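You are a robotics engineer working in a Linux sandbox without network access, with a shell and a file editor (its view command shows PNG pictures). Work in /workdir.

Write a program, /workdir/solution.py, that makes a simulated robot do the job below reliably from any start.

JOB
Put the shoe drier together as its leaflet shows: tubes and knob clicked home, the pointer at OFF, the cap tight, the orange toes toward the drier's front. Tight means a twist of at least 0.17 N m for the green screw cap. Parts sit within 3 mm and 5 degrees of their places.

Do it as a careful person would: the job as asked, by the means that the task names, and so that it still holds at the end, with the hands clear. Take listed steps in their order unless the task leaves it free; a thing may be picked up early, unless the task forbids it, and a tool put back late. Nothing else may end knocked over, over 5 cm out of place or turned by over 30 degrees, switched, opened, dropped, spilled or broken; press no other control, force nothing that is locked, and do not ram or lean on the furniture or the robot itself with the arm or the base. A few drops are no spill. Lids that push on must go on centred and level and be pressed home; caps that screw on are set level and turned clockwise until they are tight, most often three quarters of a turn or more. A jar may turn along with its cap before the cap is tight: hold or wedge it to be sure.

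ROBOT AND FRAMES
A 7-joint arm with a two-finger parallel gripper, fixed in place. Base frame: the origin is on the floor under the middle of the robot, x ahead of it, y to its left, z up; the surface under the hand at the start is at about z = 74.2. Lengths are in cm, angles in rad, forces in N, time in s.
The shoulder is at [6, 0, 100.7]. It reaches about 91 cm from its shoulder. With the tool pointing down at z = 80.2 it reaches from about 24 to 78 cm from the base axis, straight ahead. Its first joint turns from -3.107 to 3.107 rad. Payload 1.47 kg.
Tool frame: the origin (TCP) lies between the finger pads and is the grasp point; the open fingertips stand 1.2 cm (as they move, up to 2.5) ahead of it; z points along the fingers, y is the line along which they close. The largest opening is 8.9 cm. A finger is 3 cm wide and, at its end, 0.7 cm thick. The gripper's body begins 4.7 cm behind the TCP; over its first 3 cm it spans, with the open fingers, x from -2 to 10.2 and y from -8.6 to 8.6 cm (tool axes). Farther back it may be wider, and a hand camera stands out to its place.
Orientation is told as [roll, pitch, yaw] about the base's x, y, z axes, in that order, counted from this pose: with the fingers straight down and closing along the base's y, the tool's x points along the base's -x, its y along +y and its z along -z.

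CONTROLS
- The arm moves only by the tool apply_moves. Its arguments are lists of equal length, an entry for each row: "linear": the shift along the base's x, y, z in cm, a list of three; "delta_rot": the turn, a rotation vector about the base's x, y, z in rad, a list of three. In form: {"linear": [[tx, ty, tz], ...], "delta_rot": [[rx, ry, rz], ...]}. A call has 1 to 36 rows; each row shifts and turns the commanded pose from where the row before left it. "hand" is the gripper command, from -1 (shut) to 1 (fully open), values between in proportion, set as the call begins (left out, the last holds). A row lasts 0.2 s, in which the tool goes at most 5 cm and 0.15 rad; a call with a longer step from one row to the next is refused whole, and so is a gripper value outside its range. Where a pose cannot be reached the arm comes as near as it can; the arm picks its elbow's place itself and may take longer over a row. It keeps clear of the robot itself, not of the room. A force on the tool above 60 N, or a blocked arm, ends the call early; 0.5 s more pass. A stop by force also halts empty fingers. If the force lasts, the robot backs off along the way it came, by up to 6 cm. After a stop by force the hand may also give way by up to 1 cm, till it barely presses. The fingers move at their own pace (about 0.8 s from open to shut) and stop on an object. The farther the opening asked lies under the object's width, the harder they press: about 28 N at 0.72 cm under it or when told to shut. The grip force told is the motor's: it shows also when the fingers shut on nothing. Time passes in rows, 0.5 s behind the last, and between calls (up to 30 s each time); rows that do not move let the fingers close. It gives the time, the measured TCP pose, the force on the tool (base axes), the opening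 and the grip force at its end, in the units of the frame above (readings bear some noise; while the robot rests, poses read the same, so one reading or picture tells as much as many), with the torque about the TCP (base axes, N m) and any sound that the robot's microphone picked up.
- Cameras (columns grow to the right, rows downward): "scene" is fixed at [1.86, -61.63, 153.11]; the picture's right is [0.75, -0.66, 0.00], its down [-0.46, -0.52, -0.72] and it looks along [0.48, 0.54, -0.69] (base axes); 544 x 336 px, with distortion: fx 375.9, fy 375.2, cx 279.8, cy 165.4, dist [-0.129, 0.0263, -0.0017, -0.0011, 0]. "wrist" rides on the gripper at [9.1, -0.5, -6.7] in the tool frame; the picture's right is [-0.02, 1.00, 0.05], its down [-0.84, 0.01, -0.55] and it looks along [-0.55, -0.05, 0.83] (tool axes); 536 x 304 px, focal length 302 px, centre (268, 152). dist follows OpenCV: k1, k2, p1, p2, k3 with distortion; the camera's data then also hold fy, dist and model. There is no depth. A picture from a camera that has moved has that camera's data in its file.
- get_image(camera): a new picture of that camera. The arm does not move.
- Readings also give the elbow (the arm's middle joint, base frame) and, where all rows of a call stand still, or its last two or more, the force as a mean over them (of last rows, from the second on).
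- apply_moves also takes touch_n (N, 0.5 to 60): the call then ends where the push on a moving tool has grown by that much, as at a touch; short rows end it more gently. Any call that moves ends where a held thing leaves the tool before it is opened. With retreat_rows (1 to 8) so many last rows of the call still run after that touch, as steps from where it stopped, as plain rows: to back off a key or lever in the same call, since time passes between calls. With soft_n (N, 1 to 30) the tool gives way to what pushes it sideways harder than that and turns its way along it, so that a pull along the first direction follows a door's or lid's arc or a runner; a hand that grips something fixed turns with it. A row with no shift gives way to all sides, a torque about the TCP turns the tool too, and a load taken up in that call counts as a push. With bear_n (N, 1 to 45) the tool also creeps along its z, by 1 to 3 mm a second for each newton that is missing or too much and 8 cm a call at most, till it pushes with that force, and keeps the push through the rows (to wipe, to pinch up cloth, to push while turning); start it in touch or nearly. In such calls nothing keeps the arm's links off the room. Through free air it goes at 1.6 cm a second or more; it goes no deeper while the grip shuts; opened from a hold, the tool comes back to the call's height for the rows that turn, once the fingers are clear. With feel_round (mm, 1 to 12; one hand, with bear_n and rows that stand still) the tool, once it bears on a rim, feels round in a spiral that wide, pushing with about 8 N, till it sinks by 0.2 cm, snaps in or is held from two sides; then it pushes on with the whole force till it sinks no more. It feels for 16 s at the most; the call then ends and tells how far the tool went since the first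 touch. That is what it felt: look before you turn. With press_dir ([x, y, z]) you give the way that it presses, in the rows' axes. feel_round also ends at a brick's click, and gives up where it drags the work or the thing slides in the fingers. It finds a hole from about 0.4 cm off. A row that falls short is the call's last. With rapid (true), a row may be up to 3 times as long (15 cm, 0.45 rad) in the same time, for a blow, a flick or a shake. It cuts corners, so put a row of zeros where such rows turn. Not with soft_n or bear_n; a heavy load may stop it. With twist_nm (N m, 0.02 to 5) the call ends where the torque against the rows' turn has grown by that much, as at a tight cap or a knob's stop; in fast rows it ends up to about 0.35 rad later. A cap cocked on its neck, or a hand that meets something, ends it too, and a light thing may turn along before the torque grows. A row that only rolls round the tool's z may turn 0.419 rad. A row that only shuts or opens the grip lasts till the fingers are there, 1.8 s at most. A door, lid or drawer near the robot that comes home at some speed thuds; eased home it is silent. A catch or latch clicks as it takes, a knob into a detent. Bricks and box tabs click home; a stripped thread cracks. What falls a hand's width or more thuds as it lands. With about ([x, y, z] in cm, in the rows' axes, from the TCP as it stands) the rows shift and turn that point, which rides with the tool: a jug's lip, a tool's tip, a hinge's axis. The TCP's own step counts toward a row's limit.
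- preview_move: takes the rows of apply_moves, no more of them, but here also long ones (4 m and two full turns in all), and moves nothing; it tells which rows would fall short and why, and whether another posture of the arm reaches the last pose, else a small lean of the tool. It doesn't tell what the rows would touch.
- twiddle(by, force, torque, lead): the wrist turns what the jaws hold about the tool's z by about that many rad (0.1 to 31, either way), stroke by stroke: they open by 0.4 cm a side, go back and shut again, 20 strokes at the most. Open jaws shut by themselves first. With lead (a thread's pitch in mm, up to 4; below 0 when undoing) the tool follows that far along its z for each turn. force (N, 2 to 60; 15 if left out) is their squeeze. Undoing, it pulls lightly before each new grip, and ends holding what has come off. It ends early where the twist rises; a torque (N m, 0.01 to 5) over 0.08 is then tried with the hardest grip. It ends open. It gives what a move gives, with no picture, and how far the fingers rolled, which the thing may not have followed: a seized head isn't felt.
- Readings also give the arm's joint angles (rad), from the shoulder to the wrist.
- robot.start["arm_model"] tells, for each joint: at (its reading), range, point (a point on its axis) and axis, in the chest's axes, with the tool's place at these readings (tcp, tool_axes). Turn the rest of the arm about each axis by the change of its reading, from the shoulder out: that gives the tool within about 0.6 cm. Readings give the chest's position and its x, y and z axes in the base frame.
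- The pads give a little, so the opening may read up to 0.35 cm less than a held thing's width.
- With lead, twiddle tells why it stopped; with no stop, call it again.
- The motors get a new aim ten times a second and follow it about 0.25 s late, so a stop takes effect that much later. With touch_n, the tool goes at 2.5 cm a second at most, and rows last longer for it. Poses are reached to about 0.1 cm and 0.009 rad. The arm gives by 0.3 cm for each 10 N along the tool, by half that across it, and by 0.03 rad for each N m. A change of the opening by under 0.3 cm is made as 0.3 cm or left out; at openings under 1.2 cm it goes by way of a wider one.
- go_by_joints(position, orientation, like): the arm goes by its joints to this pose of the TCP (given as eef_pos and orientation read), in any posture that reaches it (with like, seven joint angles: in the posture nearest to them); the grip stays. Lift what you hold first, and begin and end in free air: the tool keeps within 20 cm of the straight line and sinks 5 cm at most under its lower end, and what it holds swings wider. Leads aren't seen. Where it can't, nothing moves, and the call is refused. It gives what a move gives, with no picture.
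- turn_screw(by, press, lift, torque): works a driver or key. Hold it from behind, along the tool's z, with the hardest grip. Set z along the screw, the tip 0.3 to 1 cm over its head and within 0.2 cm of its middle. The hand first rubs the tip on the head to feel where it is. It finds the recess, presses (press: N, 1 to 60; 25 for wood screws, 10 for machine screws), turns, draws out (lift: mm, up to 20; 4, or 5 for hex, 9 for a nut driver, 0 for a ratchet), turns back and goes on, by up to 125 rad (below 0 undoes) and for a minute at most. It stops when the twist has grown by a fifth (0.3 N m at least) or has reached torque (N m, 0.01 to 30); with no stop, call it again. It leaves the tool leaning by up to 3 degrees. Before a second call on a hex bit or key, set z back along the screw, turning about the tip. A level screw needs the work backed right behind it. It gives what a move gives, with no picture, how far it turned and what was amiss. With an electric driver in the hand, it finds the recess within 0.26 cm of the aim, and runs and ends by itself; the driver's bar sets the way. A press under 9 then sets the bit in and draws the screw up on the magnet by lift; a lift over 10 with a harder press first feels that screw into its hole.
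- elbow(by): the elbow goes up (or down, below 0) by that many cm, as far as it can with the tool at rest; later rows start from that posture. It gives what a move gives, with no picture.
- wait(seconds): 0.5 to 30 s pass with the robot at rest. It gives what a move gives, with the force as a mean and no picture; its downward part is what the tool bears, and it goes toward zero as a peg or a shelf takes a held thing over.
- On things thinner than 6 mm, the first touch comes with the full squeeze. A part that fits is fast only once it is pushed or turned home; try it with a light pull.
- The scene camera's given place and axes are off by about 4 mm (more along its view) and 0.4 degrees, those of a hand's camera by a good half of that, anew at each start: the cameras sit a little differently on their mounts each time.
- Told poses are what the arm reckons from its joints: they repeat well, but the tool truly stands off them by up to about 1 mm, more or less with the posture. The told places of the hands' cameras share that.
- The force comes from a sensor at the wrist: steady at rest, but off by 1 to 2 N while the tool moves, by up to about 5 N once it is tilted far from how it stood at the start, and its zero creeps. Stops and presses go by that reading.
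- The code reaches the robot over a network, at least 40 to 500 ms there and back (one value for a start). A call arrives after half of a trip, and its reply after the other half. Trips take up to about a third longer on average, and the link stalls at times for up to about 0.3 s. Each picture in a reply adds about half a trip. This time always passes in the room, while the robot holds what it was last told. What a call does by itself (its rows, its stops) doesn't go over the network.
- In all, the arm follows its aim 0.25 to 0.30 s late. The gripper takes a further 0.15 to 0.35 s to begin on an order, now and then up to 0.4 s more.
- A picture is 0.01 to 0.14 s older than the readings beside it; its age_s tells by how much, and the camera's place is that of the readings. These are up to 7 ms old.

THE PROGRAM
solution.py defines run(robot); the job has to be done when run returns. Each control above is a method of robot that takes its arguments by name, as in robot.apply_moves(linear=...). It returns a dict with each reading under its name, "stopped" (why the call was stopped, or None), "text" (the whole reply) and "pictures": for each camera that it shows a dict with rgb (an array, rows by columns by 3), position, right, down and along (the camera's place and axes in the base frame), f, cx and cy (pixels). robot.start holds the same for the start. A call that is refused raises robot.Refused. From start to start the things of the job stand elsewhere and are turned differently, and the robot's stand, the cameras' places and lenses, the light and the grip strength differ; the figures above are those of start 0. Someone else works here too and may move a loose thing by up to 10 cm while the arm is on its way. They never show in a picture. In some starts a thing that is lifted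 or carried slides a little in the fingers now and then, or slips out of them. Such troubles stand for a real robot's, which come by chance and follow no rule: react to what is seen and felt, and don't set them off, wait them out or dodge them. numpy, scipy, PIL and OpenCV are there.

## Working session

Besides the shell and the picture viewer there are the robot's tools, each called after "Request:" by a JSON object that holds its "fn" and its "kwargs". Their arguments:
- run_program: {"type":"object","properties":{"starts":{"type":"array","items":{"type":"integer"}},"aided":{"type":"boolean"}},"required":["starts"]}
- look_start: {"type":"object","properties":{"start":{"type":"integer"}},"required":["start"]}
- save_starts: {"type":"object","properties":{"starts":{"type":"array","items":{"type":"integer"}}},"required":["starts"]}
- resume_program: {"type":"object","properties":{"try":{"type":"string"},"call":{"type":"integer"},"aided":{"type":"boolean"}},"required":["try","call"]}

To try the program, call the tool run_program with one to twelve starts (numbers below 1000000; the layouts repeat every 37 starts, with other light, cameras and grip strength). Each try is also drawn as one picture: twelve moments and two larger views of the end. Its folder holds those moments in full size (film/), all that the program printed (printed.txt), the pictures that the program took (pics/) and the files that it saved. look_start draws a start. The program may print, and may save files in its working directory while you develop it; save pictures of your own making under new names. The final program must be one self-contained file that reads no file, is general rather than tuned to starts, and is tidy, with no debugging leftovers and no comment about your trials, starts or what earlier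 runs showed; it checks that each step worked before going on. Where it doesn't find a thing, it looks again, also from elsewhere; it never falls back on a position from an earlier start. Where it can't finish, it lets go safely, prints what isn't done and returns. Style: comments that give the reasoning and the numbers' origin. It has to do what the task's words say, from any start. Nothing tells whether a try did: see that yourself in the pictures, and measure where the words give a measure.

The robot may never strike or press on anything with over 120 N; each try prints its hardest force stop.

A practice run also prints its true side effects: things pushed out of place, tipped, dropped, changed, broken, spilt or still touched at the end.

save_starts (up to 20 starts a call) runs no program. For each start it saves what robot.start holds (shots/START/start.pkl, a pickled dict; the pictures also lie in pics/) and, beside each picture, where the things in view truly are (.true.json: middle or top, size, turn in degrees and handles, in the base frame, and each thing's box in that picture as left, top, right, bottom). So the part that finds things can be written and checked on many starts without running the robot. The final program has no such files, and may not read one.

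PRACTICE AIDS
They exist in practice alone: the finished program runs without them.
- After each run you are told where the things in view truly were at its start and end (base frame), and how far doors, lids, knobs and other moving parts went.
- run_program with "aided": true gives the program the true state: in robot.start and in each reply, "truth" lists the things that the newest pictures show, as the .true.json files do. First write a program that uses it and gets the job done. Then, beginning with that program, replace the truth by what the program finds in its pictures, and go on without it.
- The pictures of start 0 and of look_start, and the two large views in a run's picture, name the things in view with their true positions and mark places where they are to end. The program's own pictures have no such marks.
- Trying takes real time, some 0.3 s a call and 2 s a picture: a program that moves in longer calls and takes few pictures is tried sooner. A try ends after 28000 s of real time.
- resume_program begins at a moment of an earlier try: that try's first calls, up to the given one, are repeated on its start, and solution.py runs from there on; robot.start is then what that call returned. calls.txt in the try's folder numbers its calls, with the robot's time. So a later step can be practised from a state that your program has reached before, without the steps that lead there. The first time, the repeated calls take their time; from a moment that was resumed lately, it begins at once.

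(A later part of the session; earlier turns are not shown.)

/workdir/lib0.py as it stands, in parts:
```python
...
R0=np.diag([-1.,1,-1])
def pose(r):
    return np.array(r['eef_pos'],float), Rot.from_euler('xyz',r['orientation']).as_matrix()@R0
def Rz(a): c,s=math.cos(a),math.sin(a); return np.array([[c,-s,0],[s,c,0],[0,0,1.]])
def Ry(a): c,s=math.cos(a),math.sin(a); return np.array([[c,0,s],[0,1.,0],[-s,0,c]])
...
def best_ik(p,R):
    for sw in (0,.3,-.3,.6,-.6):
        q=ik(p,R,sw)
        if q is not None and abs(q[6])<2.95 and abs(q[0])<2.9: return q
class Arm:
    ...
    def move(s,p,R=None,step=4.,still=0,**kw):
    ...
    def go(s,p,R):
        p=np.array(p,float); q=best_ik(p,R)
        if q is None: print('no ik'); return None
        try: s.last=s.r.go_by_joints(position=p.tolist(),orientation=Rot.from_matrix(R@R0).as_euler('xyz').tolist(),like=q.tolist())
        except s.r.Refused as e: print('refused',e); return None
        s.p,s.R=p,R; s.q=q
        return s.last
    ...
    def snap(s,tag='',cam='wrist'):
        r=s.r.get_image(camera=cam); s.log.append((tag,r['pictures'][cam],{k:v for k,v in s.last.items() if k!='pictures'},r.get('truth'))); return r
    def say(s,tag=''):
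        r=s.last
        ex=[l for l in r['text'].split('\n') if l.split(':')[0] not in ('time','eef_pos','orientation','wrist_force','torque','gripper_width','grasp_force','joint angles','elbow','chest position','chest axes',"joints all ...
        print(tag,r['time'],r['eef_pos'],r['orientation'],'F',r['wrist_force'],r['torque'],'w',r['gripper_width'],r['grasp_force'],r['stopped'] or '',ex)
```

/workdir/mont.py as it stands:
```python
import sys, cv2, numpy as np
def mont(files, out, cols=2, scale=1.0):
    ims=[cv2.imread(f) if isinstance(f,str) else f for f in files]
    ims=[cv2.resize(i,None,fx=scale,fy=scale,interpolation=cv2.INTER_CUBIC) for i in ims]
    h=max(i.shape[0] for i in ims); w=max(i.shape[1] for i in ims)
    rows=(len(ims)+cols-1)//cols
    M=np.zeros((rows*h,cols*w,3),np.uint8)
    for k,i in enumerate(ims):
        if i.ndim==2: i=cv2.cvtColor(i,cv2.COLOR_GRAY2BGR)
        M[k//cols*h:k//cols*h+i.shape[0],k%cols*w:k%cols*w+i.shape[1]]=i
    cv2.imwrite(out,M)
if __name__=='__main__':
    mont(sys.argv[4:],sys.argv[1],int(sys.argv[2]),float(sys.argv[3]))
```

View /workdir/v/a.png

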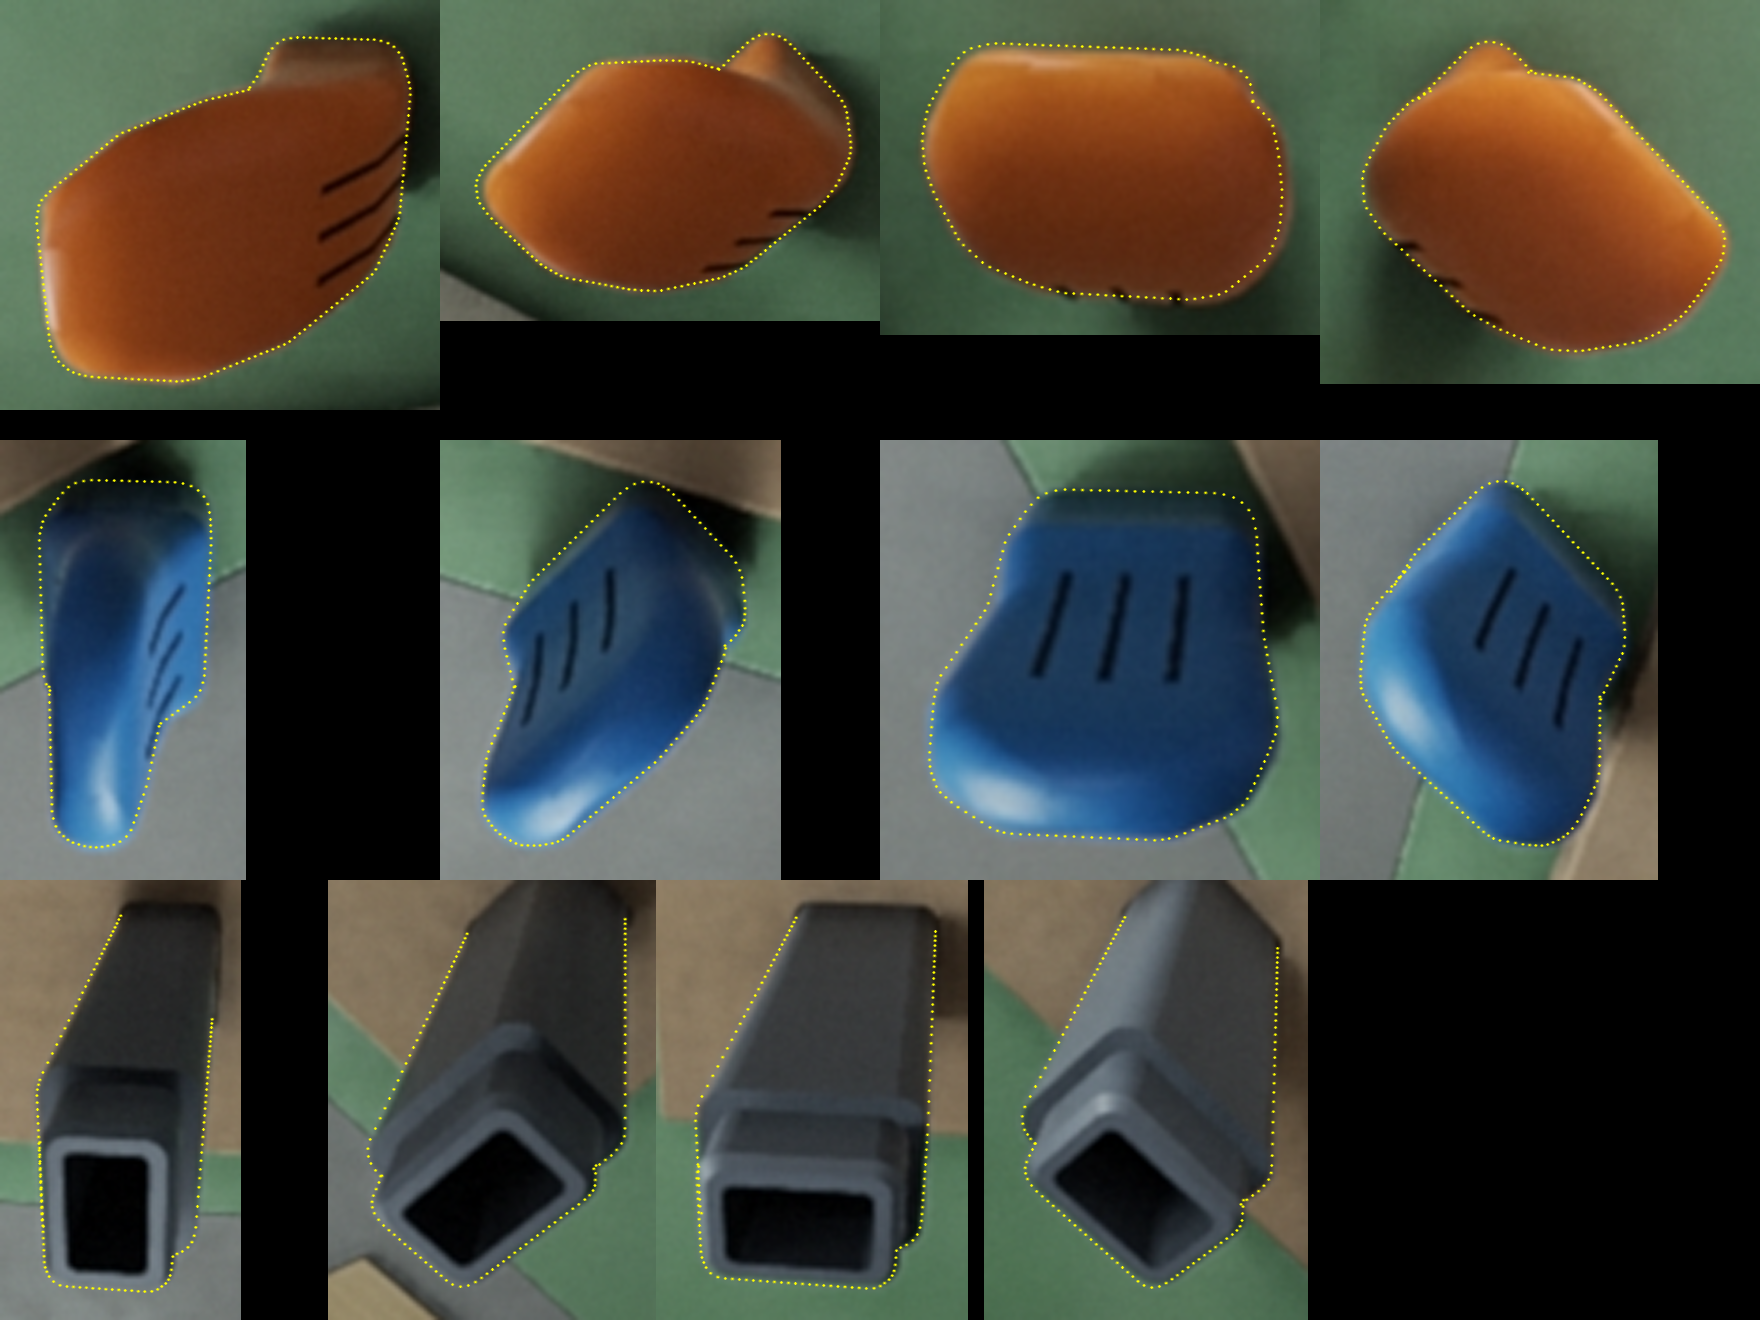

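```bash
cd /workdir; cat > exp1.py <<'E'
S=1.053; OFF=np.array([.14,0,.05]); BC=np.array([51.66,-4.5,79.47]); BY=-1.803
def tip(w): return 1.2+math.sqrt(5.5**2-(3.5465-(8.9-w)/2)**2)-4.204
def hand(w): return float(np.clip(w/8.9*2-1,-1,1))
def onb(x,y,z=0): return BC+S*Rz(BY)@[x,y,z]
def tr(a,name,xy):
    return min([t for t in a.log[-1][3] if name in t['name']],key=lambda t:np.hypot(t['centre'][0]-xy[0],t['centre'][1]-xy[1]))
def pick(a,name,xy,rel,tz,w,H=103,off=(0,0,0),absyaw=None):
    a.go([*xy,H-4],Rz(1.2)@R0); a.snap('pre'); t=tr(a,name,xy)
    y=np.radians(t['yaw']); c=np.r_[t['centre'][:2],t['foot_top_z'][0]]+OFF+Rz(y)@off
    R=Rz(y+rel if absyaw is None else absyaw)@R0; p=c+[0,0,tz+tip(w)]
    assert a.go([*p[:2],H-4],R)
    a.move(p+[0,0,5],hand=hand(w+2)); a.move(p,touch_n=8); a.move(p,hand=-1,still=1); a.say(name+' grip'); a.snap(name+' grip')
    a.move([*p[:2],H],step=3); a.say(' lifted'); return tz+tip(w)
def over(a,x,y,z,rel,d,H=103,tag=''):
    p=onb(x,y,z)+[0,0,d]; assert a.go([*p[:2],H],Rz(BY+rel)@R0)
    a.move(p+[0,0,1],step=3,still=2); a.snap(tag+' over'); a.say(' over'); return p
def down(a,p,depth,f=10):
    a.move(p-[0,0,depth],step=.25,touch_n=f); a.say(' down %.2f'%(p[2]-a.p[2]))
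def rel(a,w,H=103):
    a.move(a.p,hand=hand(w+1.2),still=1); a.move([*a.p[:2],H],step=3); a.snap('after')
def feel(a,p,f=10,r=3):
    a.move(a.p,bear_n=f,feel_round=r,still=5); a.say(' feel %.2f'%(p[2]-a.p[2]))
def bear(a,p,f=10,n=8):
    a.move(a.p,bear_n=f,still=n); a.say(' bear %.2f'%(p[2]-a.p[2]))
def rep(a,name,p):
    t=tr(a,name,p); print('  TRUE',name,Rz(-BY)@(np.r_[t['centre'][:2],t['foot_top_z'][0]]+OFF-BC)/S,t['yaw']-np.degrees(BY),t['tilt'])
E
cat lib0.py exp1.py > solution.py; cat >> solution.py <<'E'
def run(robot):
  a=Arm(robot); pi=np.pi
  try:
    a.move(a.p+[0,0,2])
    a.go([31.8,32.4,92],Rz(2)@R0); a.move([31.8,32.4,84]); a.move([31.8,32.4,95])
    d=pick(a,'cedar',(31,29),0,2.7,2.7,absyaw=2); p=over(a,-2.9,-3.2,.8,pi,d,tag='cedar'); down(a,p,2.6); feel(a,p); rel(a,2.7); rep(a,'cedar',p)
    d=pick(a,'filter',(33.7,-25),pi/2,4.9,1.1); p=over(a,0,4,0,-pi/2,d,tag='filter'); down(a,p,4.8); feel(a,p); rel(a,1.1); rep(a,'filter',p)
    d=pick(a,'knob',(32.5,-37),pi,.4,3.1); p=over(a,2.9,-3.2,1.1,pi,d,tag='knob'); down(a,p,1.4); feel(a,p); bear(a,p,25); bear(a,p,45); rel(a,3.2); rep(a,'knob',p)
    d=pick(a,'cap',(36.5,21.2),0,1.2,4.5,absyaw=2); p=over(a,-2.9,-3.2,2.2,pi,d,tag='cap'); down(a,p,2.6); feel(a,p)
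    a.last=robot.twiddle(by=12,force=25,torque=.25,lead=3); a.p,a.R=pose(a.last); a.say('twiddle'); rel(a,4.5); rep(a,'cap',p)
    for nm,xy,L,b in [('short',(52.2,-27.1),9,(9.2,-3)),('short',(56.7,15.3),9,(-9.2,-3)),('long',(51,-37.6),14,(5.6,4)),('long',(58.8,25.6),14,(-5.6,4))]:
        d=pick(a,nm,xy,0,L*S-4.8,2.7,H=108); p=over(a,*b,0,pi if b[0]>0 else 0,d,H=108,tag=nm); down(a,p,3); feel(a,p); bear(a,p,25); bear(a,p,45); rel(a,2.7,108); rep(a,nm,p)
  finally:
    pickle.dump(a.log,open('log.pkl','wb'))
E
```

```text
(no output)
```

Request:
{"fn": "run_program", "kwargs": {"starts": [9], "aided": true}}

```text
start 9: the program ran to its end; ended at 436 s after 143 calls; force stops 0; side effects: none; picture: runs/006_start9/film.png
truly, at the start (base frame, cm): shoe drier base middle [51.5, -4.5, 76.8], turned -103.0 degrees; orange shoe nozzle middle [71.9, 19.3, 77.5], turned 156.0 degrees; blue glove nozzle middle [52.8, 39.6, 77.3], turned 142.0 degrees; orange shoe nozzle middle [36.9, 1.3, 77.5], turned -28.0 degrees; blue glove nozzle middle [37.7, -44.6, 77.3], turned -126.0 degrees; air filter middle [33.7, -25.1, 77.1], turned 84.0 degrees; cedar scent block middle [31.8, 32.4, 75.0], turned 139.0 degrees; long air tube middle [51.0, -37.6, 81.3], turned -96.0 degrees; short air tube middle [56.7, 15.3, 78.7], turned 78.0 degrees; long air tube middle [58.8, 25.6, 81.3], turned -102.0 degrees; short air tube middle [52.2, -27.1, 78.7], turned -99.0 degrees; green screw cap middle [36.5, 21.2, 76.6], turned -143.0 degrees; black timer knob middle [32.5, -37.0, 76.1], turned -19.0 degrees; packing insert middle [48.3, 22.5, 74.1], turned -102.0 degrees; shoe drier leaflet middle [80.3, -11.1, 86.3], turned -91.0 degrees; packing insert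 middle [42.0, -31.3, 74.1], turned -96.0 degrees
truly, at the end (base frame, cm): shoe drier base middle [50.2, -4.7, 76.8], turned -121.0 degrees; orange shoe nozzle middle [71.9, 19.3, 77.5], turned 156.0 degrees; blue glove nozzle middle [52.8, 39.6, 77.3], turned 142.0 degrees; orange shoe nozzle middle [36.9, 1.3, 77.5], turned -28.0 degrees; blue glove nozzle middle [37.7, -44.6, 77.3], turned -126.0 degrees; air filter middle [53.8, -6.8, 78.4], turned 60.0 degrees; long air tube middle [65.8, -11.7, 74.4], turned 27.0 degrees; short air tube middle [51.1, 5.7, 84.1], turned -104.0 degrees; long air tube middle [57.1, 0.4, 86.8], turned -103.0 degrees; short air tube middle [46.7, -13.3, 84.1], turned 76.0 degrees; green screw cap middle [48.9, -0.3, 80.9], turned -50.0 degrees; black timer knob middle [45.8, -5.6, 80.5], turned -131.0 degrees; shoe drier leaflet middle [80.3, -11.1, 86.3], turned -91.0 degrees; packing insert middle [48.2, 22.5, 74.1], turned -102.0 degrees
truly, parts that move: card box lid flap turns from 90 (shut) to 0 (open) degrees: 0 at the start, 0 to 0 on the way, 0 at the end; card box left lid wing turns from 90 (shut) to 0 (open) degrees: 0 at the start, 0 to 0 on the way, 0 at the end
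91] [-0.002, 0.002, 1.342] F [0.0, 0.7, 0.1] [-0.12, -0.02, 0.02] w 2.73 27.3  ['mean force: [0.07, 0.56, -0.04]']
 down 0.02 359.5 [54.46, -11.25, 91.87] [-0.002, 0.002, 1.342] F [-0.2, 0.7, 0.9] [-0.09, -0.01, 0.02] w 2.73 27.6 stopped in row 8: the force on the tool changed by as much as was asked; the commanded pose now lies on the row's line, as far along as the tool got ["stopped in row 8: the force on the tool changed by as much as was asked; the commanded pose now lies on the row's line, as far along as the tool got"]
 feel 0.01 376.7 [54.23, -11.28, 91.88] [-0.012, 0.003, 1.323] F [0.9, -2.0, 8.1] [-0.26, -0.02, 0.02] w 2.73 27.9  ['mean force: [0.06, 0.43, 8.01]', 'the tool went since the first touch: [-0.29, -0.01, 0.01]']
 bear 0.03 379.2 [54.38, -11.33, 91.86] [-0.007, 0.002, 1.34] F [-3.7, -1.0, 24.7] [0.04, 0.43, 0.09] w 2.73 27.8  ['mean force: [-2.61, -1.16, 22.63]']
 bear 0.08 381.7 [54.59, -11.48, 91.81] [-0.012, -0.002, 1.341] F [-8.4, -0.2, 44.2] [0.2, 0.82, 0.17] w 2.8 27.6  ['mean force: [-8.54, -0.82, 41.61]']
  TRUE long [ 3.533 14.771 -6.002] 130.3042904620874 90
long grip 400.1 [58.92, 25.57, 86.4] [0.003, 0.0, -1.778] F [-0.1, 0.7, 0.6] [-0.14, -0.03, 0.02] w 2.73 28.8  ['mean force: [-0.13, 0.76, 0.72]']
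 lifted 402.6 [58.91, 25.58, 107.93] [0.001, 0.0, -1.778] F [0.5, 0.7, -0.3] [-0.11, 0.06, 0.03] w 2.73 27.7  []
 over 406.4 [57.06, 0.25, 92.87] [-0.002, -0.002, -1.805] F [0.1, 0.5, -0.3] [-0.09, 0.01, 0.03] w 2.73 28.2  ['mean force: [0.35, 0.5, -0.59]']
 down 0.02 408.9 [57.24, 0.25, 91.87] [-0.002, 0.0, -1.805] F [-0.1, 0.2, 0.6] [-0.04, -0.02, 0.02] w 2.73 27.7 stopped in row 8: the force on the tool changed by as much as was asked; the commanded pose now lies on the row's line, as far along as the tool got ["stopped in row 8: the force on the tool changed by as much as was asked; the commanded pose now lies on the row's line, as far along as the tool got"]
 feel 0.02 426.2 [56.85, 0.32, 91.87] [0.011, -0.004, -1.822] F [0.9, -1.7, 8.2] [-0.18, 0.07, 0.03] w 2.73 28.1  ['mean force: [-0.12, 0.35, 7.76]', 'the tool went since the first touch: [-0.31, 0.05, -0.01]']
 bear 0.03 428.7 [56.93, 0.28, 91.86] [0.005, -0.002, -1.806] F [-5.7, -1.7, 24.6] [-0.17, 0.42, 0.06] w 2.73 28.0  ['mean force: [-5.15, -1.8, 22.88]']
 bear 0.05 431.2 [57.09, 0.25, 91.84] [0.007, 0.002, -1.803] F [-10.7, -1.4, 44.9] [-0.18, 0.88, 0.18] w 2.76 28.3  ['mean force: [-10.24, -1.86, 41.85]']
  TRUE long [-5.748  4.086 -0.019] 0.3042904620874225 0
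```

```bash
cd /workdir; D=$(ls -d runs/* | tail -1); echo $D; cut -c1-330 $D/printed.txt
```

```text
runs/006_start9
cedar grip 19.5 [31.92, 32.4, 78.32] [0.0, 0.002, 2.002] F [0.1, 0.2, 0.4] [-0.04, 0.0, 0.02] w 2.73 28.1  ['mean force: [0.21, 0.17, 0.38]']
 lifted 22.2 [31.91, 32.37, 102.95] [0.002, 0.004, 2.002] F [0.1, 0.6, -0.1] [-0.1, -0.01, 0.01] w 2.73 27.9  []
 over 28.0 [49.12, -0.74, 86.5] [0.002, -0.004, 1.342] F [0.4, 0.5, 0.3] [-0.09, 0.05, 0.01] w 2.73 28.5  ['mean force: [0.0, 0.51, 0.09]']
 down 0.07 30.4 [49.12, -0.78, 85.42] [0.002, -0.004, 1.342] F [0.0, 0.2, 0.7] [-0.07, 0.06, 0.02] w 2.73 27.6 stopped in row 8: the force on the tool changed by as much as was asked; the commanded pose now lies on the row's line, as far along as the tool got ["stopped in row 8: the force on the tool changed by as much as was as
 feel 2.31 35.9 [49.03, -0.83, 83.18] [-0.002, 0.004, 1.351] F [0.1, 0.4, 1.0] [-0.07, 0.03, 0.01] w 2.73 27.6 stopped in row 6: it sank and bears again, or is held from two sides; the commanded pose is now the measured one ['mean force: [-1.71, -0.48, 6.47]', 'the tool went since the first touch: [-0.06, -0.04, -2.25]', 'stoppe
  TRUE cedar [-2.869 -3.138 -1.443] 205.3042904620874 0
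filter grip 50.5 [33.85, -25.08, 81.32] [0.002, -0.001, 3.039] F [0.0, 0.3, 0.3] [-0.04, -0.01, 0.01] w 1.29 27.7  ['mean force: [0.04, 0.18, 0.38]']
 lifted 53.0 [33.83, -25.06, 102.99] [0.002, -0.003, 3.039] F [0.4, 0.6, 0.2] [-0.11, 0.04, 0.01] w 1.29 27.4  []
 over 58.5 [55.78, -5.48, 87.86] [0.002, 0.0, 2.908] F [0.4, 0.6, 0.4] [-0.11, 0.04, 0.01] w 1.29 28.0  ['mean force: [0.51, 0.6, 0.02]']
 down 4.25 64.6 [55.84, -5.46, 82.6] [0.0, -0.002, 2.908] F [0.1, 0.4, 1.2] [-0.04, -0.01, 0.02] w 1.29 28.2 stopped in row 24: the force on the tool changed by as much as was asked; the commanded pose now lies on the row's line, as far along as the tool got ["stopped in row 24: the force on the tool changed by as much as was as
 feel 4.24 81.9 [55.36, -5.43, 82.61] [0.0, 0.009, 2.894] F [1.1, -6.0, 9.0] [-0.15, 0.12, -0.19] w 1.29 27.8  ['mean force: [0.18, 0.62, 7.86]', 'the tool went since the first touch: [-0.47, 0.05, 0.01]']
  TRUE filter [ 0.12   3.62  -4.008] 179.3042904620874 1
knob grip 98.2 [32.69, -36.98, 78.07] [0.002, 0.004, 2.808] F [0.0, 0.7, 0.6] [-0.1, -0.01, 0.01] w 3.25 27.7  ['mean force: [0.03, 0.54, 0.41]']
 lifted 100.9 [32.66, -36.93, 103.04] [-0.002, 0.0, 2.808] F [0.0, 0.6, -0.4] [-0.1, -0.03, 0.01] w 3.25 28.3  []
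 over 106.8 [47.68, -6.71, 84.54] [0.002, 0.002, 1.335] F [-0.1, 0.8, 0.3] [-0.12, -0.02, 0.01] w 3.25 28.0  ['mean force: [0.13, 0.5, 0.1]']
 down -0.01 109.3 [47.82, -6.71, 83.5] [0.002, 0.002, 1.337] F [0.2, 0.5, 0.6] [-0.09, 0.0, 0.01] w 3.25 28.5 stopped in row 8: the force on the tool changed by as much as was asked; the commanded pose now lies on the row's line, as far along as the tool got ["stopped in row 8: the force on the tool changed by as much as was ask
 feel 0.01 126.6 [47.41, -6.67, 83.48] [-0.005, -0.002, 1.318] F [0.1, -2.0, 8.2] [-0.04, 0.03, 0.02] w 3.25 27.9  ['mean force: [-0.29, 0.46, 8.15]', 'the tool went since the first touch: [-0.35, 0.03, -0.03]']
 bear 0.04 129.0 [47.6, -6.64, 83.45] [-0.009, 0.003, 1.335] F [-4.1, -0.4, 23.7] [-0.01, 0.19, 0.01] w 3.29 28.1  ['mean force: [-5.09, -0.8, 23.46]']
 bear 1.50 131.5 [47.86, -6.64, 81.99] [-0.001, 0.002, 1.335] F [-6.4, -2.3, 40.2] [0.46, 0.77, 0.09] w 3.25 28.4  ['mean force: [-7.4, 0.3, 36.98]']
  TRUE knob [ 2.814 -3.648  0.076] -12.695709537912578 0
cap grip 146.6 [36.63, 21.19, 78.76] [0.002, 0.003, 2.002] F [0.1, 0.2, 0.6] [-0.04, 0.01, 0.01] w 4.48 27.4  ['mean force: [0.29, 0.26, 0.48]']
 lifted 149.3 [36.6, 21.21, 102.95] [0.002, 0.003, 2.002] F [0.6, 0.2, -0.2] [-0.05, 0.08, 0.0] w 4.48 27.7  []
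 over 154.7 [49.04, -0.77, 86.4] [-0.002, 0.0, 1.34] F [0.0, 0.1, 0.3] [-0.03, -0.01, 0.01] w 4.48 28.1  ['mean force: [0.04, 0.0, 0.33]']
 down 1.52 158.5 [49.16, -0.77, 83.8] [-0.002, 0.0, 1.34] F [0.0, 0.6, 0.7] [-0.09, -0.01, 0.01] w 4.48 27.0 stopped in row 14: the force on the tool changed by as much as was asked; the commanded pose now lies on the row's line, as far along as the tool got ["stopped in row 14: the force on the tool changed by as much as was as
 feel 1.83 172.7 [48.89, -0.57, 83.49] [0.002, 0.002, 1.316] F [-0.1, -0.2, 1.3] [-0.04, -0.04, 0.04] w 4.48 28.0 stopped in row 6: it sank and bears again, or is held from two sides; the commanded pose is now the measured one ['mean force: [-1.14, -0.18, 8.46]', 'the tool went since the first touch: [-0.32, 0.2, -0.33]', 'stopp
twiddle 224.1 [48.92, -0.37, 83.01] [0.003, 0.003, 1.534] F [0.3, 0.7, 0.7] [-0.11, 0.02, 0.01] w 6.61 0.1 the twist at the wrist rose to the torque asked for ['mean force: [0.27, 0.95, 0.67]', 'fingers rolled: 9.634', 'strokes: 5', 'stopped: the twist at the wrist rose to the torque asked for']
  TRUE cap [-3.309 -3.339 -0.019] 53.30429046208742 0
short grip 241.9 [52.33, -27.07, 81.08] [0.003, -0.002, -1.73] F [0.4, 0.6, 0.6] [-0.11, 0.03, 0.01] w 2.73 28.2  ['mean force: [0.16, 0.64, 0.47]']
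 lifted 244.8 [52.33, -27.03, 108.05] [0.003, -0.002, -1.73] F [0.6, 0.3, 0.0] [-0.03, 0.08, 0.01] w 2.73 27.4  []
 over 252.2 [46.4, -13.19, 87.62] [0.0, -0.002, 1.34] F [0.4, 0.8, -0.2] [-0.13, 0.04, 0.02] w 2.73 28.0  ['mean force: [0.42, 0.61, -0.58]']
 down 0.08 254.7 [46.44, -13.24, 86.54] [0.0, -0.002, 1.34] F [0.3, 0.7, 0.8] [-0.08, 0.03, 0.0] w 2.73 28.2 stopped in row 8: the force on the tool changed by as much as was asked; the commanded pose now lies on the row's line, as far along as the tool got ["stopped in row 8: the force on the tool changed by as much as was aske
 feel 0.09 272.0 [46.14, -13.17, 86.53] [-0.002, 0.0, 1.314] F [-0.9, -2.0, 9.1] [-0.05, 0.2, 0.06] w 2.73 28.2  ['mean force: [0.04, 0.49, 8.13]', 'the tool went since the first touch: [-0.27, 0.09, -0.01]']
 bear 0.11 274.5 [46.38, -13.14, 86.51] [-0.007, 0.0, 1.34] F [-4.8, 0.1, 26.2] [-0.03, 0.5, 0.04] w 2.73 28.5  ['mean force: [-4.62, 1.55, 23.31]']
 bear 0.12 277.0 [46.44, -13.16, 86.5] [-0.01, 0.002, 1.34] F [-11.5, 4.0, 44.1] [-0.06, 0.64, -0.06] w 2.73 28.1  ['mean force: [-10.99, 3.48, 42.55]']
  TRUE short [ 9.186 -2.531 -0.019] 180.3042904620874 0
short grip 292.8 [56.83, 15.32, 81.1] [0.0, 0.002, 1.36] F [0.0, 0.5, 0.7] [-0.07, 0.01, 0.02] w 2.76 28.0  ['mean force: [0.11, 0.44, 0.59]']
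 lifted 295.6 [56.82, 15.31, 107.97] [0.002, 0.002, 1.36] F [0.5, 0.0, 0.4] [0.0, 0.06, 0.02] w 2.76 27.8  []
 over 302.6 [50.81, 5.64, 87.64] [-0.002, 0.0, -1.805] F [0.5, 0.2, 0.4] [-0.04, 0.07, 0.03] w 2.73 27.8  ['mean force: [0.57, 0.51, -0.16]']
 down 0.09 305.1 [50.89, 5.65, 86.53] [-0.002, 0.0, -1.805] F [0.3, 0.9, 0.4] [-0.11, 0.0, 0.02] w 2.73 27.5 stopped in row 8: the force on the tool changed by as much as was asked; the commanded pose now lies on the row's line, as far along as the tool got ["stopped in row 8: the force on the tool changed by as much as was aske
 feel 0.10 322.4 [50.57, 5.7, 86.52] [0.005, -0.004, -1.82] F [-0.3, -2.8, 10.9] [-0.06, 0.14, 0.07] w 2.73 27.6  ['mean force: [-0.37, 0.26, 8.08]', 'the tool went since the first touch: [-0.31, 0.06, 0.0]']
 bear 0.13 324.8 [50.84, 5.77, 86.49] [0.007, 0.007, -1.805] F [-4.1, -3.6, 24.9] [-0.02, 0.38, 0.13] w 2.73 27.6  ['mean force: [-4.56, -1.5, 23.22]']
 bear 0.16 327.3 [50.93, 5.81, 86.46] [0.01, 0.011, -1.803] F [-12.0, -2.5, 43.6] [0.06, 0.51, 0.15] w 2.73 28.1  ['mean force: [-11.71, -2.62, 42.63]']
  TRUE short [-9.335 -2.617 -0.019] -0.6957095379125775 0
long grip 347.1 [51.17, -37.55, 86.42] [0.0, 0.0, -1.674] F [0.5, 0.7, 0.9] [-0.1, 0.05, 0.03] w 2.73 28.1  ['mean force: [0.53, 0.75, 0.84]']
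 lifted 349.6 [51.16, -37.5, 107.97] [-0.002, 0.0, -1.674] F [0.0, 0.7, -0.6] [-0.11, -0.01, 0.02] w 2.73 27.9  []
 over 356.9 [54.38, -11.22, 92.91] [-0.002, 0.002, 1.342] F [0.0, 0.7, 0.1] [-0.12, -0.02, 0.02] w 2.73 27.3  ['mean force: [0.07, 0.56, -0.04]']
 down 0.02 359.5 [54.46, -11.25, 91.87] [-0.002, 0.002, 1.342] F [-0.2, 0.7, 0.9] [-0.09, -0.01, 0.02] w 2.73 27.6 stopped in row 8: the force on the tool changed by as much as was asked; the commanded pose now lies on the row's line, as far along as the tool got ["stopped in row 8: the force on the tool changed by as much as wa
 feel 0.01 376.7 [54.23, -11.28, 91.88] [-0.012, 0.003, 1.323] F [0.9, -2.0, 8.1] [-0.26, -0.02, 0.02] w 2.73 27.9  ['mean force: [0.06, 0.43, 8.01]', 'the tool went since the first touch: [-0.29, -0.01, 0.01]']
 bear 0.03 379.2 [54.38, -11.33, 91.86] [-0.007, 0.002, 1.34] F [-3.7, -1.0, 24.7] [0.04, 0.43, 0.09] w 2.73 27.8  ['mean force: [-2.61, -1.16, 22.63]']
 bear 0.08 381.7 [54.59, -11.48, 91.81] [-0.012, -0.002, 1.341] F [-8.4, -0.2, 44.2] [0.2, 0.82, 0.17] w 2.8 27.6  ['mean force: [-8.54, -0.82, 41.61]']
  TRUE long [ 3.533 14.771 -6.002] 130.3042904620874 90
long grip 400.1 [58.92, 25.57, 86.4] [0.003, 0.0, -1.778] F [-0.1, 0.7, 0.6] [-0.14, -0.03, 0.02] w 2.73 28.8  ['mean force: [-0.13, 0.76, 0.72]']
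 lifted 402.6 [58.91, 25.58, 107.93] [0.001, 0.0, -1.778] F [0.5, 0.7, -0.3] [-0.11, 0.06, 0.03] w 2.73 27.7  []
 over 406.4 [57.06, 0.25, 92.87] [-0.002, -0.002, -1.805] F [0.1, 0.5, -0.3] [-0.09, 0.01, 0.03] w 2.73 28.2  ['mean force: [0.35, 0.5, -0.59]']
 down 0.02 408.9 [57.24, 0.25, 91.87] [-0.002, 0.0, -1.805] F [-0.1, 0.2, 0.6] [-0.04, -0.02, 0.02] w 2.73 27.7 stopped in row 8: the force on the tool changed by as much as was asked; the commanded pose now lies on the row's line, as far along as the tool got ["stopped in row 8: the force on the tool changed by as much as was a
 feel 0.02 426.2 [56.85, 0.32, 91.87] [0.011, -0.004, -1.822] F [0.9, -1.7, 8.2] [-0.18, 0.07, 0.03] w 2.73 28.1  ['mean force: [-0.12, 0.35, 7.76]', 'the tool went since the first touch: [-0.31, 0.05, -0.01]']
 bear 0.03 428.7 [56.93, 0.28, 91.86] [0.005, -0.002, -1.806] F [-5.7, -1.7, 24.6] [-0.17, 0.42, 0.06] w 2.73 28.0  ['mean force: [-5.15, -1.8, 22.88]']
 bear 0.05 431.2 [57.09, 0.25, 91.84] [0.007, 0.002, -1.803] F [-10.7, -1.4, 44.9] [-0.18, 0.88, 0.18] w 2.76 28.3  ['mean force: [-10.24, -1.86, 41.85]']
  TRUE long [-5.748  4.086 -0.019] 0.3042904620874225 0
```

```bash
cd /workdir
cat lib0.py > solution.py; cat >> solution.py <<'E'
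def run(robot):
    a=Arm(robot)
    B=[t for t in robot.start['truth'] if t['name']=='shoe drier base'][0]; b=np.array(B['centre']); b[2]=80
    az=math.atan2(b[1],b[0]-6); tilt=math.atan2(-a.cR[0,2],a.cR[2,2])
    a.move([*a.p[:2],112])
    sg=1 if math.atan2(a.p[1],a.p[0]-6)<az else -1
    for r,d,ex in [(68,d,0) for d in (-50,-30,-10,10,30,50)]+[(43,d,.08) for d in (50,25,0,-25,-50)]:
        f=az+sg*np.radians(d); R=Rz(f+np.pi)@Ry(tilt+ex)@R0
        if a.go(np.array([6+r*np.cos(f),r*np.sin(f),122])-R@a.cp,R): a.snap('survey')
    for d in (-2.3,-.8,.8,2.3):
        R=Rz(az+np.pi+d)@R0; p=b-Rz(az+np.pi+d)@[6,0,0]; p[2]=108
        while best_ik(p,R) is None: p-=Rz(az)@[1,0,0]
        if a.go(p,R): a.snap('cal')
    pickle.dump(a.log,open('log.pkl','wb'))
E
cp solution.py survey_collect.py
```

```text
(no output)
```

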